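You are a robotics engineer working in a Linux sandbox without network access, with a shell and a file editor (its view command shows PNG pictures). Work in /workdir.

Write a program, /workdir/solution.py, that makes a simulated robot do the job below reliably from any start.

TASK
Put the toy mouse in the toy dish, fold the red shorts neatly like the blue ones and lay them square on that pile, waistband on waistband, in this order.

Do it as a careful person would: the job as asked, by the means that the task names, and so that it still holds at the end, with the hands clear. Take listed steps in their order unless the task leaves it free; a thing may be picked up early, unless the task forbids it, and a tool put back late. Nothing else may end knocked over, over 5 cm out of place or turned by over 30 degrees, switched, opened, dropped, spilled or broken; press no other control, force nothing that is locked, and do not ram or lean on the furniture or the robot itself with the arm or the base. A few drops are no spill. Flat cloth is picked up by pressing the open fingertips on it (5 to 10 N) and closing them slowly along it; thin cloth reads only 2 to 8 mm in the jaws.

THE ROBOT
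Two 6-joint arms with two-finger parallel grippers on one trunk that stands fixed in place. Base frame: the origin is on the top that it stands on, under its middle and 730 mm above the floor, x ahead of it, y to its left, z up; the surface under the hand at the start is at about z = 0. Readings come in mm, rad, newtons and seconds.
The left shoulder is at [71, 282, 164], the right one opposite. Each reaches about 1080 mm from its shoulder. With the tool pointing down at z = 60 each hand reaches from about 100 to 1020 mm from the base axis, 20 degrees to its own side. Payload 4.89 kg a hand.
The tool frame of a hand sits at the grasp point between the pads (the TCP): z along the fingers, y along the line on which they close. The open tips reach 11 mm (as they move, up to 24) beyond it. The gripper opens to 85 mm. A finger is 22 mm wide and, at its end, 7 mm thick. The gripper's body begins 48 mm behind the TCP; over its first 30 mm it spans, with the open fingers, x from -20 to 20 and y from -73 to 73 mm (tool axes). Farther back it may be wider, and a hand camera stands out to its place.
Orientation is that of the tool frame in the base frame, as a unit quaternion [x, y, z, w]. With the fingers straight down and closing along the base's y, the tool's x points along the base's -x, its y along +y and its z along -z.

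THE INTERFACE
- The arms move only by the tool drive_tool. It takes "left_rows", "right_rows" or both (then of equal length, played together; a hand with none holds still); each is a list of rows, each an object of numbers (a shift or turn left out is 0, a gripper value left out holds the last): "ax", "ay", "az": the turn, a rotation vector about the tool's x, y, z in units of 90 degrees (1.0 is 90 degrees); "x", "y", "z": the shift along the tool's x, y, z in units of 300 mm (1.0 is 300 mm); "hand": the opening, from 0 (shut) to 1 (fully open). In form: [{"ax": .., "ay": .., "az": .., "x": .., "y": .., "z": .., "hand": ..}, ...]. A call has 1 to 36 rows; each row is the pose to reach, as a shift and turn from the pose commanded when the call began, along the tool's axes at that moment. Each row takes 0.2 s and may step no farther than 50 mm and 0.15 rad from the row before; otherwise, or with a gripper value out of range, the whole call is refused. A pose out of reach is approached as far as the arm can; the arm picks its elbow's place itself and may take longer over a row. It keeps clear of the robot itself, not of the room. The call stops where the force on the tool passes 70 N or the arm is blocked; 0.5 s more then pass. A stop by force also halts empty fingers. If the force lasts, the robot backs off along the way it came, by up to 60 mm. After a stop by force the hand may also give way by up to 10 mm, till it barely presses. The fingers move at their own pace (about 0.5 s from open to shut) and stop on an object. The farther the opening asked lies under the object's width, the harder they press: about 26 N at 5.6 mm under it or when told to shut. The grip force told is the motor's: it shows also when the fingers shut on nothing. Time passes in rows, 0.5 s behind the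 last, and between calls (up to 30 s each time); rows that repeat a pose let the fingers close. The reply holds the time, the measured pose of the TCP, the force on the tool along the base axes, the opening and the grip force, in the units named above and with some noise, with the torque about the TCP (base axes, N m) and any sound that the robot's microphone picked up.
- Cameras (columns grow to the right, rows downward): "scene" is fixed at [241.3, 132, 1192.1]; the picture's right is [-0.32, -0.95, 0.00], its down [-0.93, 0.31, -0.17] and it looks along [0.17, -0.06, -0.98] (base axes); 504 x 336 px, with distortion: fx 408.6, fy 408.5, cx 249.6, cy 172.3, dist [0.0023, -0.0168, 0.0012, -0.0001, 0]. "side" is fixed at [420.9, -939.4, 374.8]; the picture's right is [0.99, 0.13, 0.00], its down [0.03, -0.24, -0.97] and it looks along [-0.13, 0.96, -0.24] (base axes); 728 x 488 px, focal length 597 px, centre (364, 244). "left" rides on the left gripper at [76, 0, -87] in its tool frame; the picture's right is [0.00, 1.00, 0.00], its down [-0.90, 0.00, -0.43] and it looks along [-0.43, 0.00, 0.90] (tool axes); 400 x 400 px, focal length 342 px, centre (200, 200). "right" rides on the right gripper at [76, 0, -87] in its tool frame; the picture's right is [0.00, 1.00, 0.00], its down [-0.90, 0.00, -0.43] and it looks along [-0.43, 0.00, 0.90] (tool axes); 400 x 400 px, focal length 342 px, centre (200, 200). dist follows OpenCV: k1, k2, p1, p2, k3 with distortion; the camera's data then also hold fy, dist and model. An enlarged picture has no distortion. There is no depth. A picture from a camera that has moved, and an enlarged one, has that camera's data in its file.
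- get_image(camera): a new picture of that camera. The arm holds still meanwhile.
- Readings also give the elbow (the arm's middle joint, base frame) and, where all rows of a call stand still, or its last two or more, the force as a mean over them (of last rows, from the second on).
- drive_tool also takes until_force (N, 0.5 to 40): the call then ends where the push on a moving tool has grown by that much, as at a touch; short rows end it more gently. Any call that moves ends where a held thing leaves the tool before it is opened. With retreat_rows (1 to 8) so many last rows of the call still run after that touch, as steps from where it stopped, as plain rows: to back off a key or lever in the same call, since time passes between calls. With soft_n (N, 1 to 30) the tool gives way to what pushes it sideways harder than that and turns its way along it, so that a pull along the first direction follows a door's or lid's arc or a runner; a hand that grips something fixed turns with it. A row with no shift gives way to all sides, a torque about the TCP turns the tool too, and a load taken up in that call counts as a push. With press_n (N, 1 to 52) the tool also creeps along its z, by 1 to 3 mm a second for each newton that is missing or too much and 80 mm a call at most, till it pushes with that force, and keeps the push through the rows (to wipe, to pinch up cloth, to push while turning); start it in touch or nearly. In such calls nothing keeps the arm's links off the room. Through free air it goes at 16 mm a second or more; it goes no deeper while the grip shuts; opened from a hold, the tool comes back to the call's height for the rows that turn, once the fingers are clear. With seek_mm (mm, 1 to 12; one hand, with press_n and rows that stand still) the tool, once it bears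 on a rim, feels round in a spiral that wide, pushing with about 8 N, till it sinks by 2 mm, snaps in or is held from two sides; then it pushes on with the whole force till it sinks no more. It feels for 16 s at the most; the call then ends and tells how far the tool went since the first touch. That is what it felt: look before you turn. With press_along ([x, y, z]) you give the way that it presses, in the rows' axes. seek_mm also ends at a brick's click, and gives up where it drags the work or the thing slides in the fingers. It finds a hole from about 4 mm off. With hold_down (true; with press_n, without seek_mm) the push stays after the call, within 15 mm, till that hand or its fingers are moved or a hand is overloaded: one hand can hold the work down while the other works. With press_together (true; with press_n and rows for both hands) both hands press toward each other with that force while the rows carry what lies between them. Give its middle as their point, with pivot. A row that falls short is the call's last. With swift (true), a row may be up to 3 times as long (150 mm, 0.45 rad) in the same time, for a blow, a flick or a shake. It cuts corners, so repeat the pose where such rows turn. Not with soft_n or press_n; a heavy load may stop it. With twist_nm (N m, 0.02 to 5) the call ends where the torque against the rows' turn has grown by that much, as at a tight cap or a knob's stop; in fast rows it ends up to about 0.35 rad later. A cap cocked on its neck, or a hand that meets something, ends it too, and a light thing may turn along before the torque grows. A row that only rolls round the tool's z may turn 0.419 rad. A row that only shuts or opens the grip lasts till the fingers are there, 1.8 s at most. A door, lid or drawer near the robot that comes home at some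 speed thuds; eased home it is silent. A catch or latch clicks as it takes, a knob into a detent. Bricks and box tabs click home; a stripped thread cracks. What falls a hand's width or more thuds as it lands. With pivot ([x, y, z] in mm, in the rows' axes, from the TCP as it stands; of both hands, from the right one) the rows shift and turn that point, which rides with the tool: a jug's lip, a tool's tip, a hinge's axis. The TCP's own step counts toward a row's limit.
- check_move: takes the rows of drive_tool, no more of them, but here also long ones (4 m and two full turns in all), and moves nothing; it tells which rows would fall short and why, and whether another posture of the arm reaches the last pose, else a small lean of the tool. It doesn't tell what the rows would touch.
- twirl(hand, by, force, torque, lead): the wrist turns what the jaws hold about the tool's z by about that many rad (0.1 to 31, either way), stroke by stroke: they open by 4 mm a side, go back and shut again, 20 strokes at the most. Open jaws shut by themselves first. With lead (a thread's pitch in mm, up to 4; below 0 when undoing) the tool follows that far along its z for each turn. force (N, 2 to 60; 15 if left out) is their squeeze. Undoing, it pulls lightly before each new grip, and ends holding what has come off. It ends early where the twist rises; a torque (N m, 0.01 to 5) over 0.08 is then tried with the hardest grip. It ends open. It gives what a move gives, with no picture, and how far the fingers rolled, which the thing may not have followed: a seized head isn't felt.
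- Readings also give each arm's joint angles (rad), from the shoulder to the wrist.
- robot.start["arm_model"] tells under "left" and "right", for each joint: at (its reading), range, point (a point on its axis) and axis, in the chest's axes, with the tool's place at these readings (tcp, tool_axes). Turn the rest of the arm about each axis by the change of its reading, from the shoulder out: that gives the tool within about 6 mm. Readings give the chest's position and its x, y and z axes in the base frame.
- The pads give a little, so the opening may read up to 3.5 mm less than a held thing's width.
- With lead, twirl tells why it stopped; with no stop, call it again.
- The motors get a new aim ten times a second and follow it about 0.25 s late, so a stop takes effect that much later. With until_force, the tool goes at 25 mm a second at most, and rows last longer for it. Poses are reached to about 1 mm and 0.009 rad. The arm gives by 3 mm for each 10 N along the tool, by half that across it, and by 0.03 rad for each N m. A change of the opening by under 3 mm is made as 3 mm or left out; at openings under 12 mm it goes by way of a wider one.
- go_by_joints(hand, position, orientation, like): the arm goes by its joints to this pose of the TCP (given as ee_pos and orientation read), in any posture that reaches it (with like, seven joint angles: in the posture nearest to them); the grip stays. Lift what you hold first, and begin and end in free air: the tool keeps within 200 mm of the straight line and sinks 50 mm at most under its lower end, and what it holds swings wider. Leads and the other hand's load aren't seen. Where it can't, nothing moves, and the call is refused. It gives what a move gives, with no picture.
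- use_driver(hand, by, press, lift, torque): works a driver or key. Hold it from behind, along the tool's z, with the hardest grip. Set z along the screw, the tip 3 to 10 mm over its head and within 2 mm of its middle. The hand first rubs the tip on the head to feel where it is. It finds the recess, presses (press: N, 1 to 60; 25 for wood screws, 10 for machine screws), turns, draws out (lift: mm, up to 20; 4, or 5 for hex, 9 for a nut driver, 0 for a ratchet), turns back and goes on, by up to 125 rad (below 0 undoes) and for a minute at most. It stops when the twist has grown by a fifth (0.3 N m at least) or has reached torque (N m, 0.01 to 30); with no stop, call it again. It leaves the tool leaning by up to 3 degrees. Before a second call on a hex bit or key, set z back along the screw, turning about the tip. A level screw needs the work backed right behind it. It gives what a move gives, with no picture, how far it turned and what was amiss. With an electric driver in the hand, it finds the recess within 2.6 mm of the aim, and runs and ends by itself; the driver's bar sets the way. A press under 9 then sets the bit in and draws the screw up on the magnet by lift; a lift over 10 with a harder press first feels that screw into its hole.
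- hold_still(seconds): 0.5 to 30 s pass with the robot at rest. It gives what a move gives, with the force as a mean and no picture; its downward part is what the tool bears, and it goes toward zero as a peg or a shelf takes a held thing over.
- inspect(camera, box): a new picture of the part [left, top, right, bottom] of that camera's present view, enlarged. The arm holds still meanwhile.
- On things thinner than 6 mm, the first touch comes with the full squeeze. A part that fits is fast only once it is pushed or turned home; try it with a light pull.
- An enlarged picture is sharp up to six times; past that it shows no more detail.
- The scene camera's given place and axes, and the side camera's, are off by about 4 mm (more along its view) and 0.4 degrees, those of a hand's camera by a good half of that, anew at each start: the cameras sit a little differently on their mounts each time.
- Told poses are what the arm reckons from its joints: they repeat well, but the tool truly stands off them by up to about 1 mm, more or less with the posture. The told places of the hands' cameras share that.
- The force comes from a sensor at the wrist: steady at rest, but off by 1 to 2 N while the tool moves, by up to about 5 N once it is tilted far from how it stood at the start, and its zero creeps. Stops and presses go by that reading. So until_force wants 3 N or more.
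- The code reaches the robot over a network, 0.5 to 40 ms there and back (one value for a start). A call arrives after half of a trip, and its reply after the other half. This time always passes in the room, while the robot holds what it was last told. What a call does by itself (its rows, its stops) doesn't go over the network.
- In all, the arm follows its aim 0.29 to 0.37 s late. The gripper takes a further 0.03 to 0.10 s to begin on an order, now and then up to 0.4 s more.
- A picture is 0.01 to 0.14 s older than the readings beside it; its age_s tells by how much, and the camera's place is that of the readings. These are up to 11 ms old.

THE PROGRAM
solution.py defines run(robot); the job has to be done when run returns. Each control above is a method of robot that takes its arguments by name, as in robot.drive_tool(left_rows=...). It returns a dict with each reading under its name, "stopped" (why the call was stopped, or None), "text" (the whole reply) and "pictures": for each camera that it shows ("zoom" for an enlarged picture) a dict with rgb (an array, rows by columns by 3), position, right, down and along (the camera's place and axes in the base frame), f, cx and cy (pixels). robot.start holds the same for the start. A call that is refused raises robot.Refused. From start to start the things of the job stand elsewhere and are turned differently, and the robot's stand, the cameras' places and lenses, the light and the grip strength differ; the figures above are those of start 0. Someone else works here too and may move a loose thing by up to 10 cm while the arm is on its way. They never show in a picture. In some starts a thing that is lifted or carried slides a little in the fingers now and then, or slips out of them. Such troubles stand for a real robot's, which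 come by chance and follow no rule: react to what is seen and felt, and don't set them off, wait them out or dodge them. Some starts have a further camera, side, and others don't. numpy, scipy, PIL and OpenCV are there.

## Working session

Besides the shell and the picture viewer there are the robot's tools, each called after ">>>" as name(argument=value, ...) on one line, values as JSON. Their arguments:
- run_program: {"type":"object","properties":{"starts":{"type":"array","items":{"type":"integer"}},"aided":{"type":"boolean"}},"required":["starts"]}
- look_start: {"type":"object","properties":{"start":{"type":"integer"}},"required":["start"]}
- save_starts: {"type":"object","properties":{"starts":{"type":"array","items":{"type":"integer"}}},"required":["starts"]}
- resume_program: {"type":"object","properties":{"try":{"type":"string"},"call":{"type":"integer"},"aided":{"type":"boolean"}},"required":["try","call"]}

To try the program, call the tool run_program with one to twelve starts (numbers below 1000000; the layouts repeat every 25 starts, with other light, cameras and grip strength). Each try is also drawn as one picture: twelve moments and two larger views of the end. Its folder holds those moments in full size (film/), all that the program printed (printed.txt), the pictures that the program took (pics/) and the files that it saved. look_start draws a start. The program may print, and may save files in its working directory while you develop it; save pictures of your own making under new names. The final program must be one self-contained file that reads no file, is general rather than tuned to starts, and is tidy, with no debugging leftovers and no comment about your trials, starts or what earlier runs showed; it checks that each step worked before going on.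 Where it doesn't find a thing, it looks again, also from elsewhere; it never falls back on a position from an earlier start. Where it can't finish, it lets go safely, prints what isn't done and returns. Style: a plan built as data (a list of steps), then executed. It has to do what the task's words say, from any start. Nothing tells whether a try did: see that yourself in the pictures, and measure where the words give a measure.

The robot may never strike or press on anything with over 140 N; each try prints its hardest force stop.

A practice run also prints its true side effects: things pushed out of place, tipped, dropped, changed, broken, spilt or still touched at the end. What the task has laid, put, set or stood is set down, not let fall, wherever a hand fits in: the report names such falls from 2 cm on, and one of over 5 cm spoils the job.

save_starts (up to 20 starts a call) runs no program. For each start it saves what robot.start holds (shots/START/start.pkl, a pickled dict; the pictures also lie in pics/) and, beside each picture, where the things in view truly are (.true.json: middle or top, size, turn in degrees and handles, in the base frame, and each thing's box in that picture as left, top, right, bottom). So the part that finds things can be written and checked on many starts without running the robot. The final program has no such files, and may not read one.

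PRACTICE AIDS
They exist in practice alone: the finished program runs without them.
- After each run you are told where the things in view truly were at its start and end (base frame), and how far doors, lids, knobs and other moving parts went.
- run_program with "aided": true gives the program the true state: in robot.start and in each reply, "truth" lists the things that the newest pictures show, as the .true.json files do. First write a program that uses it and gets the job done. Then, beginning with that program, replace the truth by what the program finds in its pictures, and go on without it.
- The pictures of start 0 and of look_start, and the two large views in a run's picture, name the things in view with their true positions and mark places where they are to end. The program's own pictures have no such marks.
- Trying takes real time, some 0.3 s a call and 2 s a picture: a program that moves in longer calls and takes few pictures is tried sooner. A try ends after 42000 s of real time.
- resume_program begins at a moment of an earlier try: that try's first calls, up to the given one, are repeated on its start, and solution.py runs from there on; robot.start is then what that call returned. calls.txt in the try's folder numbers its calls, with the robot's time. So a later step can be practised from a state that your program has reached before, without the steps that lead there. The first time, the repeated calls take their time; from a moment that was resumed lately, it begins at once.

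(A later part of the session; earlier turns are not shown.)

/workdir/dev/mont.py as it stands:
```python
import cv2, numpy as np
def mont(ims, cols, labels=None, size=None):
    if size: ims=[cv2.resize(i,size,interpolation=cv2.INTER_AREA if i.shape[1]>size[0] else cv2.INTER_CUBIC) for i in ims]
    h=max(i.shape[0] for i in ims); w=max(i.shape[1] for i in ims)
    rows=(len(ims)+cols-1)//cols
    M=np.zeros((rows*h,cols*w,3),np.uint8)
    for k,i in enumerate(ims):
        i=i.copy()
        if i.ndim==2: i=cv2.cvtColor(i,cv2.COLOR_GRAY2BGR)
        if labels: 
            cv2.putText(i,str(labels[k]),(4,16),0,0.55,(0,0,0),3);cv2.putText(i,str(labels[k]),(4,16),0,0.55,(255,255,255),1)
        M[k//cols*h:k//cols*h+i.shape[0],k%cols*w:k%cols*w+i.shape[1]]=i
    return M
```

```bash
cd /workdir; ls; ls dev runs; cat dev/lib.py
```

```text
dev
pics
runs
shots
solution.py
start0
v
dev:
cal.py
geo.py
kin.py
lay.py
lib.py
mont.py
rect.py
rs.sh
show.py
x.sh

runs:
003_start4
004_start4
005_start4
006_start4
007_start4
008_start4
009_start4
010_start4
011_start4
012_start4
013_start4
014_start4
015_start4
016_start4
017_start4
018_start4
import numpy as np, cv2, time
from scipy.spatial.transform import Rotation as Rot, Slerp
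np.set_printoptions(precision=1, suppress=True, linewidth=150)
A=lambda *a: np.array(a,float)
def unit(v):
    v=np.asarray(v,float); return v/np.linalg.norm(v)
def down(yaw, tilt=0, toward=None):
    "tool down, closing along direction yaw (deg); fingers leaned by tilt deg toward direction toward (deg)"
    a=np.radians(yaw); y=A(np.cos(a),np.sin(a),0); z=A(0,0,-1)
    R=np.stack([np.cross(y,z),y,z],1)
    if tilt:
        b=np.radians(toward); d=A(np.cos(b),np.sin(b),0)
        R=Rot.from_rotvec(np.cross(z,d)*np.radians(tilt)).as_matrix()@R
    return R
class Bot:
    def __init__(s,robot):
        s.r=robot; s.last=dict(robot.start); s.n=0; s.t0=time.time()
    def take(s,r):
        s.last.update({k:v for k,v in r.items() if k!='pictures'}); return r
    def pos(s,h): return np.array(s.last[h+'_ee_pos'],float)
    def rot(s,h): return Rot.from_quat(s.last[h+'_orientation']).as_matrix()
    def force(s,h): return np.array(s.last[h+'_ft_force'],float)
    def opening(s,h): return s.last[h+'_opening']
    def move(s, step=45., turn=0.14, **kw):
        "left/right: list of (pos, R or None, opening mm or None)"
        ways={h:kw.pop(h) for h in ('left','right') if h in kw}
        ways={h:([w] if isinstance(w,tuple) else w) for h,w in ways.items()}
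        n=len(next(iter(ways.values())))
        cur={h:(s.pos(h),s.rot(h)) for h in ways}
        rows={h:[] for h in ways}
        for i in range(n):
            k=1; tg={}
            for h in ways:
                p,R,o=(tuple(ways[h][i])+(None,None))[:3]
                p=cur[h][0] if p is None else np.array(p,float); R=cur[h][1] if R is None else R
                rv=Rot.from_matrix(cur[h][1].T@R).as_rotvec()
                k=max(k,int(np.ceil(np.linalg.norm(p-cur[h][0])/step)),int(np.ceil(np.linalg.norm(rv)/turn)))
                tg[h]=(p,R,rv,o)
            for h in ways:
                p,R,rv,o=tg[h]
                for j in range(1,k+1):
                    rows[h].append((cur[h][0]+(p-cur[h][0])*j/k, cur[h][1]@Rot.from_rotvec(rv*j/k).as_matrix(), o))
                cur[h]=(p,R)
        return s.play(rows,**kw)
    def play(s,rows,**kw):
        N=len(next(iter(rows.values())))
        for a in range(0,N,36):
            args={}
            for h in rows:
                p0,R0=s.pos(h),s.rot(h); out=[]
                for p,R,o in rows[h][a:a+36]:
                    d=R0.T@(p-p0)/300; w=Rot.from_matrix(R0.T@R).as_rotvec()/(np.pi/2)
                    row=dict(x=d[0],y=d[1],z=d[2],ax=w[0],ay=w[1],az=w[2])
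                    if o is not None: row['hand']=float(np.clip(o/85,0,1))
                    out.append({k:float(v) for k,v in row.items()})
                args[h+'_rows']=out
            r=s.take(s.r.drive_tool(**args,**kw))
            if r['stopped']:
                print('STOP',r['stopped']); break
        return r
    def grip(s,h,o,n=1):
        return s.take(s.r.drive_tool(**{h+'_rows':[{'hand':o/85}]*n}))
    def say(s,tag,hs=('left','right')):
        print(tag,'t=%.1f(%d)'%(s.last['time_s'],time.time()-s.t0),*[f"| {h[0]} {s.pos(h)} F{s.force(h)} o{s.opening(h)} g{s.last[h+'_grasp_force']}" for h in hs])
    def pic(s,cam): return s.r.get_image(camera=cam)['pictures'][cam]
    def zoom(s,cam,P):
        p=s.r.start['pictures'].get(cam) if cam not in s.__dict__.setdefault('cams',{}) else s.cams[cam]
        if p is None: p=s.cams[cam]=s.pic(cam)
        uv=project(p,P); H,W=p['rgb'].shape[:2]
        lo=np.clip(uv.min(0),0,[W,H]); hi=np.clip(uv.max(0),0,[W,H])
        r=s.r.inspect(camera=cam,box=[int(lo[0]),int(lo[1]),int(hi[0]),int(hi[1])])
        s.take({k:v for k,v in r.items() if k=='truth'})
        return r['pictures']['zoom']
    def truth(s,name): return [t for t in s.last['truth'] if t['name']==name]
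    def red(s):
        t=s.truth('red shorts')
        if t: t=t[0]; print('   red:',*[f'{k}={np.array(t[k]).astype(int).tolist() if k!="lies_open" else t[k]}' for k in ('centre','top_z','own_corners','neck','lies_open') if k in t])
def box(c,r,z0=0,z1=0):
    return np.array([[c[0]+a*r,c[1]+b*r,z] for a in(-1,1) for b in(-1,1) for z in (z0,z1)],float)
def project(p,P):
    d=np.asarray(P,float)-p['position']
    z=d@p['along']; x=d@p['right']/z; y=d@p['down']/z
    if p.get('dist') is not None:
        k1,k2,p1,p2,k3=p['dist']; r=x*x+y*y; g=1+k1*r+k2*r*r+k3*r**3
        x,y=x*g+2*p1*x*y+p2*(r+2*x*x), y*g+p1*(r+2*y*y)+2*p2*x*y
    return np.stack([p['cx']+p['f']*x,p['cy']+p.get('fy',p['f'])*y],-1)
def pinch(b,h,p,yaw,o=40,f=7,n=6,z=0,R=None,pics=False):
    R=down(yaw) if R is None else R
    b.move(**{h:[(A(p[0],p[1],z+90),R,o),(A(p[0],p[1],z+27),R,o)]})
    r=b.take(b.r.drive_tool(**{h+'_rows':[{'hand':o/85}]*3},press_n=f)); b.say('pressed',[h])
    if pics: b.pic(h)
    r=b.take(b.r.drive_tool(**{h+'_rows':[{'hand':o/85*(1-i/n)} for i in range(1,n+1)]},press_n=f)); b.say('closed',[h])
    if pics: b.pic(h)
def pinch2(b,spec,f=7,z=0):
    "spec: hand -> (xy, R, opening)"
    b.move(**{h:[(A(p[0],p[1],z+90),R,o),(A(p[0],p[1],z+24),R,o)] for h,(p,R,o) in spec.items()})
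    r=b.take(b.r.drive_tool(**{h+'_rows':[{'hand':o/85}]*2 for h,(p,R,o) in spec.items()},press_n=f)); b.say('pressed',spec)
    n=int(np.ceil((max(o for p,R,o in spec.values())-14)/9))
    r=b.take(b.r.drive_tool(**{h+'_rows':[{'hand':(o+(14-o)*i/n)/85} for i in range(1,n+1)]+[{'hand':0}] for h,(p,R,o) in spec.items()},press_n=f)); b.say('closed',spec)
def release(b,hs,o=30):
    b.take(b.r.drive_tool(**{h+'_rows':[{'hand':o/85}] for h in hs}))
def tip(o):
    return np.interp(o,[0,20,40,60,75,85],[24,23.6,22,18.7,14.7,11])
def pinch2(b,spec,f=7,z=0,rate=7):
    "spec: hand -> (xy, R, opening)"
    b.move(**{h:[(A(p[0],p[1],z+80),R,o),(A(p[0],p[1],z+tip(o)+4),R,o)] for h,(p,R,o) in spec.items()})
    r=b.take(b.r.drive_tool(**{h+'_rows':[{'hand':o/85}]*2 for h,(p,R,o) in spec.items()},press_n=f)); b.say('pressed',spec)
    n=int(np.ceil((max(o for p,R,o in spec.values())-14)/rate))
    rows={}
    for h,(p,R,o) in spec.items():
        os_=[o+(14-o)*i/n for i in range(1,n+1)]+[0,0,0]
        rows[h+'_rows']=[{'hand':float(q/85),'z':float(-(tip(q)-tip(o))/300),'x':0.4/300*(-1)**i} for i,q in enumerate(os_)]
    r=b.take(b.r.drive_tool(**rows,press_n=f)); b.say('closed',spec)
def pinch2(b,spec,f=7,z=0,rate=7):
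    "spec: hand -> (xy, R, opening)"
    b.move(**{h:[(A(p[0],p[1],z+80),R,o),(A(p[0],p[1],z+tip(o)+4),R,o)] for h,(p,R,o) in spec.items()})
    r=b.take(b.r.drive_tool(**{h+'_rows':[{'hand':o/85}]*2 for h,(p,R,o) in spec.items()},press_n=f)); b.say('pressed',spec)
    n=int(np.ceil((max(o for p,R,o in spec.values())-16)/rate))
    rows={}
    for h,(p,R,o) in spec.items():
        os_=[o+(16-o)*i/n for i in range(1,n+1)]
        rows[h+'_rows']=[{'hand':float(q/85),'z':float(-(tip(q)-tip(o))/300),'x':0.4/300*(-1)**i} for i,q in enumerate(os_)]
    r=b.take(b.r.drive_tool(**rows,press_n=f)); b.say('closing',spec)
    r=b.take(b.r.drive_tool(**{h+'_rows':[{'hand':0,'z':-0.001},{'hand':0,'z':-0.002},{'hand':0,'z':-0.003}] for h in spec})); b.say('closed',spec)
def edgepinch(b,spec,f=6,rate=7,z=0,tilt=12,share=0.5):
    "spec: hand -> (edge point xy, inward heading deg, bite mm, flip). Outer finger on the table, inner on the cloth"
    plan={}
    for h,(p,a,bite,flip) in spec.items():
        d=A(np.cos(np.radians(a)),np.sin(np.radians(a)),0); o=bite+14
        R=down(a+180*flip,tilt,a); p=A(p[0],p[1],z)
        def at(q,d=d,R=R,p=p,o=o):
            # outer finger's tip slides along the table
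            y=R[:,1]*np.sign(R[:,1]@d)
            foot=p+d*(-14+(o-q)*share)
            return foot+y*q/2-R[:,2]*tip(q)+A(0,0,7*np.sin(np.radians(tilt)))
        plan[h]=(at,R,o)
    b.move(**{h:[(at(o)+A(0,0,80),R,o),(at(o)+A(0,0,2),R,o)] for h,(at,R,o) in plan.items()}); b.say('down',spec)
    r=b.take(b.r.drive_tool(**{h+'_rows':[{'hand':o/85}]*2 for h,(at,R,o) in plan.items()},press_n=f)); b.say('pressed',spec)
    n=int(np.ceil((max(o for at,R,o in plan.values())-20)/rate))
    rows={h:[(b.pos(h)+at(q)-at(o),R,q) for q in [o+(20-o)*i/n for i in range(1,n+1)]] for h,(at,R,o) in plan.items()}
    b.play(rows,press_n=f); b.say('closing',spec)
    b.take(b.r.drive_tool(**{h+'_rows':[{'hand':0,'z':-0.002},{'hand':0,'z':-0.004},{'hand':0,'z':-0.006},{'hand':0,'z':-0.02},{'hand':0,'z':-0.08}] for h in spec})); b.say('closed',spec)
```

```bash
cd /workdir; cat dev/kin.py dev/lay.py dev/geo.py dev/x.sh dev/rs.sh dev/rect.py dev/show.py; cat solution.py | tail -60
```

```text
import numpy as np
BASE={'left':np.array([60.,420,0]),'right':np.array([60.,-420,0])}
UP=np.array([0,0,1.])
def posture(h,p,R):
    sg=1 if h=='left' else -1
    z=R[:,2]; P5=p-242*z; d=P5-BASE[h]; r=np.hypot(d[0],d[1])
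    if r<140: return None
    phi=np.arctan2(d[1],d[0])+sg*np.arcsin(134/r)
    f=np.array([np.cos(phi),np.sin(phi),0]); s=sg*np.array([f[1],-f[0],0])
    n=sg*np.cross(s,z); n/=np.linalg.norm(n)
    W2=P5-100*n; W1=W2-127*s
    S=BASE[h]+164*UP
    u,v=(W1-S)@f,(W1-S)[2]; D=np.hypot(u,v)
    if D>816 or D<120: return None
    q2=np.arctan2(u,v)-np.arccos((425**2+D*D-392**2)/(2*425*D))
    E=S+425*(np.sin(q2)*f+np.cos(q2)*UP)
    B=BASE[h]
    caps=[(B,S+20*UP,62),(S,S+150*s,60),(S+138*s,E+138*s,50),(E+150*s,E-5*s,58),(E+7*s,W1,42),(W1-15*s,W2,42),(W2-15*n,P5,42),(P5-15*z,P5+120*z,42),(P5+120*z,p-60*z,40),(p-60*z,p+15*z,12),
          (p-87*z,p-87*z+76*R[:,0],18),(p-50*z-55*R[:,1],p-50*z+55*R[:,1],18)]
    return dict(caps=caps,phi=phi,D=D,q2=q2)
def segd(a,b,c,d):
    "a,b: (n,1,3); c,d: (1,m,3)"
    u=b-a; v=d-c; w=a-c
    A_=(u*u).sum(-1); B_=(u*v).sum(-1); C=(v*v).sum(-1); D=(u*w).sum(-1); E=(v*w).sum(-1)
    s=np.clip((B_*E-C*D)/(A_*C-B_*B_+1e-6),0,1); t=np.clip((B_*s+E)/C,0,1); s=np.clip((B_*t-D)/A_,0,1)
    return np.linalg.norm(w+s[...,None]*u-t[...,None]*v,axis=-1)
def gaps(c1,c2):
    a,b,r=[np.array(x) for x in zip(*c1)]; c,d,q=[np.array(x) for x in zip(*c2)]
    return segd(a[:,None],b[:,None],c[None],d[None])-r[:,None]-q[None]
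import json,glob,numpy as np
def layouts():
    L={}
    for s in range(25):
        T=[t for f in sorted(glob.glob(f'/workdir/shots/{s}/pics/*.true.json')) for t in json.load(open(f))['things']]
        m=[t for t in T if t['name']=='toy mouse'][0]; d=[t for t in T if t['name']=='toy dish' and 'top' in t][0]
        r=[t for t in T if t['name']=='red shorts'][0]
        yaw=m['yaw']-124.; a=np.radians(yaw); rr=np.array([np.cos(a),np.sin(a)]); w=np.array([-rr[1],rr[0]])
        c=np.array(m['centre'][:2])-41*rr+0.4*w
        b=[t for t in T if t['name'].startswith('folded') and t['centre'][2]>20]
        if b: c=np.array(b[0]['centre'][:2]); yaw=b[0]['yaw']
        L[s]=dict(c=c,yaw=yaw,r=rr,w=w,dish=np.array(d['top'][:2]),dyaw=d['yaw'],heap=np.array(r['centre'][:2]),own=np.array(r['own_corners']))
    return L
if __name__=='__main__':
    BL,BR=np.array([60,420]),np.array([60,-420])
    for s,l in layouts().items():
        o=l['c']-158*l['r']-139*l['w']; P=lambda r,w:o+r*l['r']+w*l['w']
        f=lambda p:(int((p-o)@l['r']),int((p-o)@l['w']))
        print(s,int(l['yaw']),'R->Fc,Fs,Ws',*[int(np.linalg.norm(P(*q)-BR)) for q in [(0,0),(285,0),(186,275)]],'| L->Fc,N,Ho',*[int(np.linalg.norm(P(*q)-BL)) for q in [(0,0),(0,275),(300,205)]],'| in pile frame: BL',f(BL),'BR',f(BR),'pole',f(np.zeros(2)),'dish',f(l['dish']),'heap',f(l['heap']))
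import numpy as np, cv2, json
def loadpic(path):
    p=json.load(open(path.replace('.png','.json')))
    p={k:(np.array(v) if isinstance(v,list) else v) for k,v in p.items()}
    p['rgb']=cv2.imread(path)[...,::-1].copy()
    return p
def project(p,P):
    d=np.asarray(P,float)-p['position']
    z=d@p['along']; x=d@p['right']/z; y=d@p['down']/z
    if p.get('dist') is not None:
        k1,k2,p1,p2,k3=p['dist']; r=x*x+y*y; g=1+k1*r+k2*r*r+k3*r**3
        x,y=x*g+2*p1*x*y+p2*(r+2*x*x), y*g+p1*(r+2*y*y)+2*p2*x*y
    return np.stack([p['cx']+p['f']*x,p['cy']+p.get('fy',p['f'])*y],-1)
def top(p,x0,x1,y0,y1,res,z=0):
    # rows: x decreasing, cols: y decreasing
    X,Y=np.meshgrid(np.arange(x1,x0,-res),np.arange(y1,y0,-res),indexing='ij')
    uv=project(p,np.stack([X,Y,np.full_like(X,z,dtype=float)],-1)).astype(np.float32)-0.5
    return cv2.remap(p['rgb'],uv[...,0],uv[...,1],cv2.INTER_CUBIC)[...,::-1].copy()
def grid(im,x1,y1,res,step=50):
    im=im.copy(); H,W=im.shape[:2]
    for x in range(int(x1//step*step),int(x1-H*res),-step):
        r=int((x1-x)/res); cv2.putText(im,str(x),(2,r+4),0,0.4,(255,255,255),1)
        for y in range(int(y1//step*step),int(y1-W*res),-step):
            c=int((y1-y)/res); cv2.drawMarker(im,(c,r),(255,255,255),0,5)
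    for y in range(int(y1//step*step),int(y1-W*res),-step):
        cv2.putText(im,str(y),(int((y1-y)/res)-12,H-4),0,0.4,(255,255,255),1)
    return im
#!/bin/bash
# build an experiment: lib + stdin
cat /workdir/dev/lib.py - > /workdir/solution.py
date
#!/bin/bash
# rectified zoom(s) + side pictures of the last run
cd /workdir; python3 dev/rect.py L "${PAT:-*zoom}" "$@"; python3 -c "
import sys,glob;sys.path.insert(0,'dev')
from mont import *
r=sorted(glob.glob('runs/*'))[-1]
a=cv2.imread('v/a.png'); s=[cv2.imread(f) for f in sorted(glob.glob(r+'/pics/*side.png'))]
if s:
    s=mont(s,1 if len(s)<3 else 2); k=min(1,a.shape[0]/s.shape[0]); s=cv2.resize(s,None,fx=k,fy=k,interpolation=cv2.INTER_AREA)
    o=np.zeros((a.shape[0],a.shape[1]+s.shape[1],3),np.uint8); o[:,:a.shape[1]]=a; o[:s.shape[0],a.shape[1]:]=s; cv2.imwrite('v/a.png',o)"
tail -4 $(ls -d runs/* | tail -1)/calls.txt | tr '\n' ';'
import sys,glob,os
sys.path.insert(0,'/workdir/dev')
from mont import *;from geo import *
# rect.py RUN pattern x0 x1 y0 y1 res z
run=sorted(glob.glob(f'/workdir/runs/{sys.argv[1]}*'))[-1] if sys.argv[1]!='L' else sorted(glob.glob('/workdir/runs/*'),key=lambda s:int(os.path.basename(s).split('_')[0]))[-1]
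fs=[f for p in sys.argv[2].split(',') for f in sorted(glob.glob(f'{run}/pics/{p}.png'))]
x0,x1,y0,y1,res,z=map(float,sys.argv[3:9])
ims=[grid(top(loadpic(f),x0,x1,y0,y1,res,z=z),x1,y1,res) for f in fs]
cv2.imwrite('/workdir/v/a.png',mont(ims,min(len(ims),int(1900//ims[0].shape[1])),[os.path.basename(f)[:-4] for f in fs]))
import sys,glob,os
sys.path.insert(0,'/workdir/dev')
from mont import *
# show.py RUN cols width pattern...
run=sorted(glob.glob(f'/workdir/runs/{sys.argv[1]}*'))[-1] if sys.argv[1]!='L' else sorted(glob.glob('/workdir/runs/*'),key=lambda s:int(os.path.basename(s).split('_')[0]))[-1]
cols=int(sys.argv[2]); w=int(sys.argv[3])
fs=[]
for pat in sys.argv[4:] or ['*']:
    fs+=sorted(glob.glob(f'{run}/{pat}.png' if '/' in pat else f'{run}/pics/{pat}.png'))
if not sys.argv[4:]: fs=[f for f in fs if not os.path.basename(f).startswith('000')]
ims=[cv2.imread(f) for f in fs]
h=int(w*2/3)
ims=[cv2.resize(i,None,fx=min(w/i.shape[1],h/i.shape[0]),fy=min(w/i.shape[1],h/i.shape[0]),interpolation=cv2.INTER_AREA if i.shape[1]>w else cv2.INTER_CUBIC) for i in ims]
cv2.imwrite('/workdir/v/a.png',mont(ims,cols,[os.path.basename(f)[:-4] for f in fs]))
print(run,len(fs))
    "spec: hand -> (xy, R, opening)"
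    b.move(**{h:[(A(p[0],p[1],z+90),R,o),(A(p[0],p[1],z+24),R,o)] for h,(p,R,o) in spec.items()})
    r=b.take(b.r.drive_tool(**{h+'_rows':[{'hand':o/85}]*2 for h,(p,R,o) in spec.items()},press_n=f)); b.say('pressed',spec)
    n=int(np.ceil((max(o for p,R,o in spec.values())-14)/9))
    r=b.take(b.r.drive_tool(**{h+'_rows':[{'hand':(o+(14-o)*i/n)/85} for i in range(1,n+1)]+[{'hand':0}] for h,(p,R,o) in spec.items()},press_n=f)); b.say('closed',spec)
def release(b,hs,o=30):
    b.take(b.r.drive_tool(**{h+'_rows':[{'hand':o/85}] for h in hs}))
def tip(o):
    return np.interp(o,[0,20,40,60,75,85],[24,23.6,22,18.7,14.7,11])
def pinch2(b,spec,f=7,z=0,rate=7):
    "spec: hand -> (xy, R, opening)"
    b.move(**{h:[(A(p[0],p[1],z+80),R,o),(A(p[0],p[1],z+tip(o)+4),R,o)] for h,(p,R,o) in spec.items()})
    r=b.take(b.r.drive_tool(**{h+'_rows':[{'hand':o/85}]*2 for h,(p,R,o) in spec.items()},press_n=f)); b.say('pressed',spec)
    n=int(np.ceil((max(o for p,R,o in spec.values())-14)/rate))
    rows={}
    for h,(p,R,o) in spec.items():
        os_=[o+(14-o)*i/n for i in range(1,n+1)]+[0,0,0]
        rows[h+'_rows']=[{'hand':float(q/85),'z':float(-(tip(q)-tip(o))/300),'x':0.4/300*(-1)**i} for i,q in enumerate(os_)]
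    r=b.take(b.r.drive_tool(**rows,press_n=f)); b.say('closed',spec)
def pinch2(b,spec,f=7,z=0,rate=7):
    "spec: hand -> (xy, R, opening)"
    b.move(**{h:[(A(p[0],p[1],z+80),R,o),(A(p[0],p[1],z+tip(o)+4),R,o)] for h,(p,R,o) in spec.items()})
    r=b.take(b.r.drive_tool(**{h+'_rows':[{'hand':o/85}]*2 for h,(p,R,o) in spec.items()},press_n=f)); b.say('pressed',spec)
    n=int(np.ceil((max(o for p,R,o in spec.values())-16)/rate))
    rows={}
    for h,(p,R,o) in spec.items():
        os_=[o+(16-o)*i/n for i in range(1,n+1)]
        rows[h+'_rows']=[{'hand':float(q/85),'z':float(-(tip(q)-tip(o))/300),'x':0.4/300*(-1)**i} for i,q in enumerate(os_)]
    r=b.take(b.r.drive_tool(**rows,press_n=f)); b.say('closing',spec)
    r=b.take(b.r.drive_tool(**{h+'_rows':[{'hand':0,'z':-0.001},{'hand':0,'z':-0.002},{'hand':0,'z':-0.003}] for h in spec})); b.say('closed',spec)
def edgepinch(b,spec,f=6,rate=7,z=0,tilt=12,share=0.5):
    "spec: hand -> (edge point xy, inward heading deg, bite mm, flip). Outer finger on the table, inner on the cloth"
    plan={}
    for h,(p,a,bite,flip) in spec.items():
        d=A(np.cos(np.radians(a)),np.sin(np.radians(a)),0); o=bite+14
        R=down(a+180*flip,tilt,a); p=A(p[0],p[1],z)
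        def at(q,d=d,R=R,p=p,o=o):
            # outer finger's tip slides along the table
            y=R[:,1]*np.sign(R[:,1]@d)
            foot=p+d*(-14+(o-q)*share)
            return foot+y*q/2-R[:,2]*tip(q)+A(0,0,7*np.sin(np.radians(tilt)))
        plan[h]=(at,R,o)
    b.move(**{h:[(at(o)+A(0,0,80),R,o),(at(o)+A(0,0,2),R,o)] for h,(at,R,o) in plan.items()}); b.say('down',spec)
    r=b.take(b.r.drive_tool(**{h+'_rows':[{'hand':o/85}]*2 for h,(at,R,o) in plan.items()},press_n=f)); b.say('pressed',spec)
    n=int(np.ceil((max(o for at,R,o in plan.values())-20)/rate))
    rows={h:[(b.pos(h)+at(q)-at(o),R,q) for q in [o+(20-o)*i/n for i in range(1,n+1)]] for h,(at,R,o) in plan.items()}
    b.play(rows,press_n=f); b.say('closing',spec)
    b.take(b.r.drive_tool(**{h+'_rows':[{'hand':0,'z':-0.002},{'hand':0,'z':-0.004},{'hand':0,'z':-0.006},{'hand':0,'z':-0.02},{'hand':0,'z':-0.08}] for h in spec})); b.say('closed',spec)
def run(robot):
    b=Bot(robot); b.say('start')
    a=A(-0.999,-0.043,0); w=A(652,-150,0); hd=182.5
    b.move(right=[(A(600,-250,250),down(2.5),40)])
    edgepinch(b,dict(right=(w,hd,36,1)),share=.9,tilt=20); b.red(); b.pic('right')
    def P(s,z,t): return (w+a*s+A(0,0,z),down(2.5,t,hd))
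    b.move(right=[P(50,100,15),P(150,200,10),P(270,245,0)],step=35); b.red(); b.pic('side')
    b.move(right=[P(400,200,-15),P(470,125,-25)],step=35); b.red(); b.pic('side')
    b.move(right=[P(505,45,-25)],step=35); b.say('folded'); b.red()
    release(b,['right'])
    b.move(right=[(b.pos('right')+A(-10,0,80),None),(A(350,-200,250),down(2.5)),(A(450,-750,350),None)]); b.say('away')
    b.zoom('scene',box([280,-110],190)); b.red(); print(b.truth('red shorts'))
```

View /workdir/start0/pics/000_scene.png

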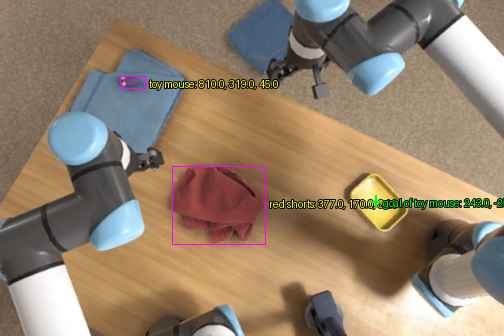

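```bash
cd /workdir; python3 dev/lay.py; ls runs/014_start4 runs/014_start4/pics runs/016_start4/pics shots/4/pics; python3 - <<'E'
import sys,glob;sys.path.insert(0,'dev')
from mont import *
import cv2
ims=[cv2.imread(f'shots/{s}/pics/000_scene.png') for s in range(25)]
ims=[cv2.resize(i,(378,252),interpolation=cv2.INTER_AREA) for i in ims]
cv2.imwrite('v/a.png',mont(ims,5,[str(s) for s in range(25)]))
E
```

```text
0 -42 R->Fc,Fs,Ws 922 924 1188 | L->Fc,N,Ho 514 706 877 | in pile frame: BL (-425, -288) BR (136, -912) pole (-189, -640) dish (161, -667) heap (-23, -261)
1 -37 R->Fc,Fs,Ws 910 918 1179 | L->Fc,N,Ho 451 638 814 | in pile frame: BL (-387, -232) BR (117, -902) pole (-182, -603) dish (206, -646) heap (-24, -243)
2 -43 R->Fc,Fs,Ws 844 804 1081 | L->Fc,N,Ho 367 561 730 | in pile frame: BL (-314, -189) BR (258, -804) pole (-72, -537) dish (131, -605) heap (26, -239)
3 -47 R->Fc,Fs,Ws 1012 951 1235 | L->Fc,N,Ho 460 703 810 | in pile frame: BL (-264, -376) BR (350, -949) pole (2, -706) dish (389, -611) heap (99, -284)
4 2 R->Fc,Fs,Ws 663 785 982 | L->Fc,N,Ho 240 158 438 | in pile frame: BL (-138, 197) BR (-167, -642) pole (-212, -220) dish (242, -624) heap (112, -250)
5 9 R->Fc,Fs,Ws 835 968 1160 | L->Fc,N,Ho 153 276 476 | in pile frame: BL (-147, 41) BR (-278, -788) pole (-272, -363) dish (152, -626) heap (79, -227)
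6 -50 R->Fc,Fs,Ws 886 842 1120 | L->Fc,N,Ho 476 684 838 | in pile frame: BL (-367, -302) BR (275, -842) pole (-84, -618) dish (337, -582) heap (41, -246)
7 -41 R->Fc,Fs,Ws 885 889 1152 | L->Fc,N,Ho 486 667 849 | in pile frame: BL (-422, -242) BR (128, -876) pole (-191, -598) dish (137, -543) heap (-33, -226)
8 9 R->Fc,Fs,Ws 696 899 1028 | L->Fc,N,Ho 401 292 596 | in pile frame: BL (-292, 276) BR (-423, -553) pole (-417, -129) dish (182, -573) heap (-72, -216)
9 12 R->Fc,Fs,Ws 696 869 1027 | L->Fc,N,Ho 261 170 457 | in pile frame: BL (-157, 209) BR (-331, -612) pole (-303, -189) dish (201, -700) heap (31, -234)
10 -8 R->Fc,Fs,Ws 738 854 1056 | L->Fc,N,Ho 321 338 605 | in pile frame: BL (-299, 116) BR (-182, -715) pole (-300, -308) dish (391, -659) heap (55, -252)
11 -43 R->Fc,Fs,Ws 963 939 1212 | L->Fc,N,Ho 476 693 837 | in pile frame: BL (-350, -322) BR (222, -937) pole (-108, -671) dish (279, -673) heap (72, -269)
12 -45 R->Fc,Fs,Ws 982 939 1218 | L->Fc,N,Ho 461 691 819 | in pile frame: BL (-306, -345) BR (287, -939) pole (-52, -684) dish (256, -635) heap (150, -242)
13 -49 R->Fc,Fs,Ws 905 850 1132 | L->Fc,N,Ho 441 659 802 | in pile frame: BL (-323, -299) BR (310, -850) pole (-46, -620) dish (263, -617) heap (89, -295)
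14 -54 R->Fc,Fs,Ws 923 824 1114 | L->Fc,N,Ho 406 648 759 | in pile frame: BL (-241, -327) BR (446, -808) pole (68, -617) dish (434, -536) heap (129, -265)
15 -42 R->Fc,Fs,Ws 899 856 1135 | L->Fc,N,Ho 371 584 733 | in pile frame: BL (-289, -232) BR (272, -856) pole (-52, -584) dish (306, -580) heap (89, -271)
16 -37 R->Fc,Fs,Ws 820 803 1073 | L->Fc,N,Ho 339 510 699 | in pile frame: BL (-314, -127) BR (190, -798) pole (-110, -498) dish (255, -566) heap (8, -236)
17 -38 R->Fc,Fs,Ws 992 972 1244 | L->Fc,N,Ho 448 671 808 | in pile frame: BL (-317, -316) BR (211, -969) pole (-99, -680) dish (231, -716) heap (104, -262)
18 13 R->Fc,Fs,Ws 641 825 973 | L->Fc,N,Ho 303 141 446 | in pile frame: BL (-141, 268) BR (-330, -549) pole (-294, -127) dish (168, -654) heap (5, -205)
19 6 R->Fc,Fs,Ws 733 925 1065 | L->Fc,N,Ho 402 331 629 | in pile frame: BL (-329, 231) BR (-416, -603) pole (-432, -180) dish (80, -712) heap (-42, -233)
20 -48 R->Fc,Fs,Ws 1019 942 1229 | L->Fc,N,Ho 430 682 774 | in pile frame: BL (-215, -372) BR (408, -934) pole (55, -697) dish (344, -559) heap (125, -260)
21 3 R->Fc,Fs,Ws 1252 1352 1569 | L->Fc,N,Ho 461 702 812 | in pile frame: BL (-271, -373) BR (-315, -1212) pole (-353, -789) dish (166, -650) heap (42, -260)
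22 3 R->Fc,Fs,Ws 652 820 982 | L->Fc,N,Ho 355 248 549 | in pile frame: BL (-247, 255) BR (-291, -583) pole (-329, -160) dish (196, -681) heap (20, -261)
23 15 R->Fc,Fs,Ws 707 928 1036 | L->Fc,N,Ho 420 290 597 | in pile frame: BL (-288, 306) BR (-492, -508) pole (-448, -86) dish (122, -599) heap (-124, -181)
24 5 R->Fc,Fs,Ws 669 847 1000 | L->Fc,N,Ho 363 259 560 | in pile frame: BL (-258, 255) BR (-331, -581) pole (-354, -157) dish (220, -694) heap (-65, -247)
runs/014_start4:
calls.txt
film
film.png
pics
printed.txt
solution.py

runs/014_start4/pics:
061_scene.json
061_scene.png
062_zoom.json
062_zoom.png
063_side.json
063_side.png

runs/016_start4/pics:
070_side.json
070_side.png
075_scene.json
075_scene.png
076_zoom.json
076_zoom.png
077_side.json
077_side.png

shots/4/pics:
000_left.json
000_left.png
000_left.true.json
000_right.json
000_right.png
000_right.true.json
000_scene.json
000_scene.png
000_scene.true.json
000_side.json
000_side.png
000_side.true.json
```

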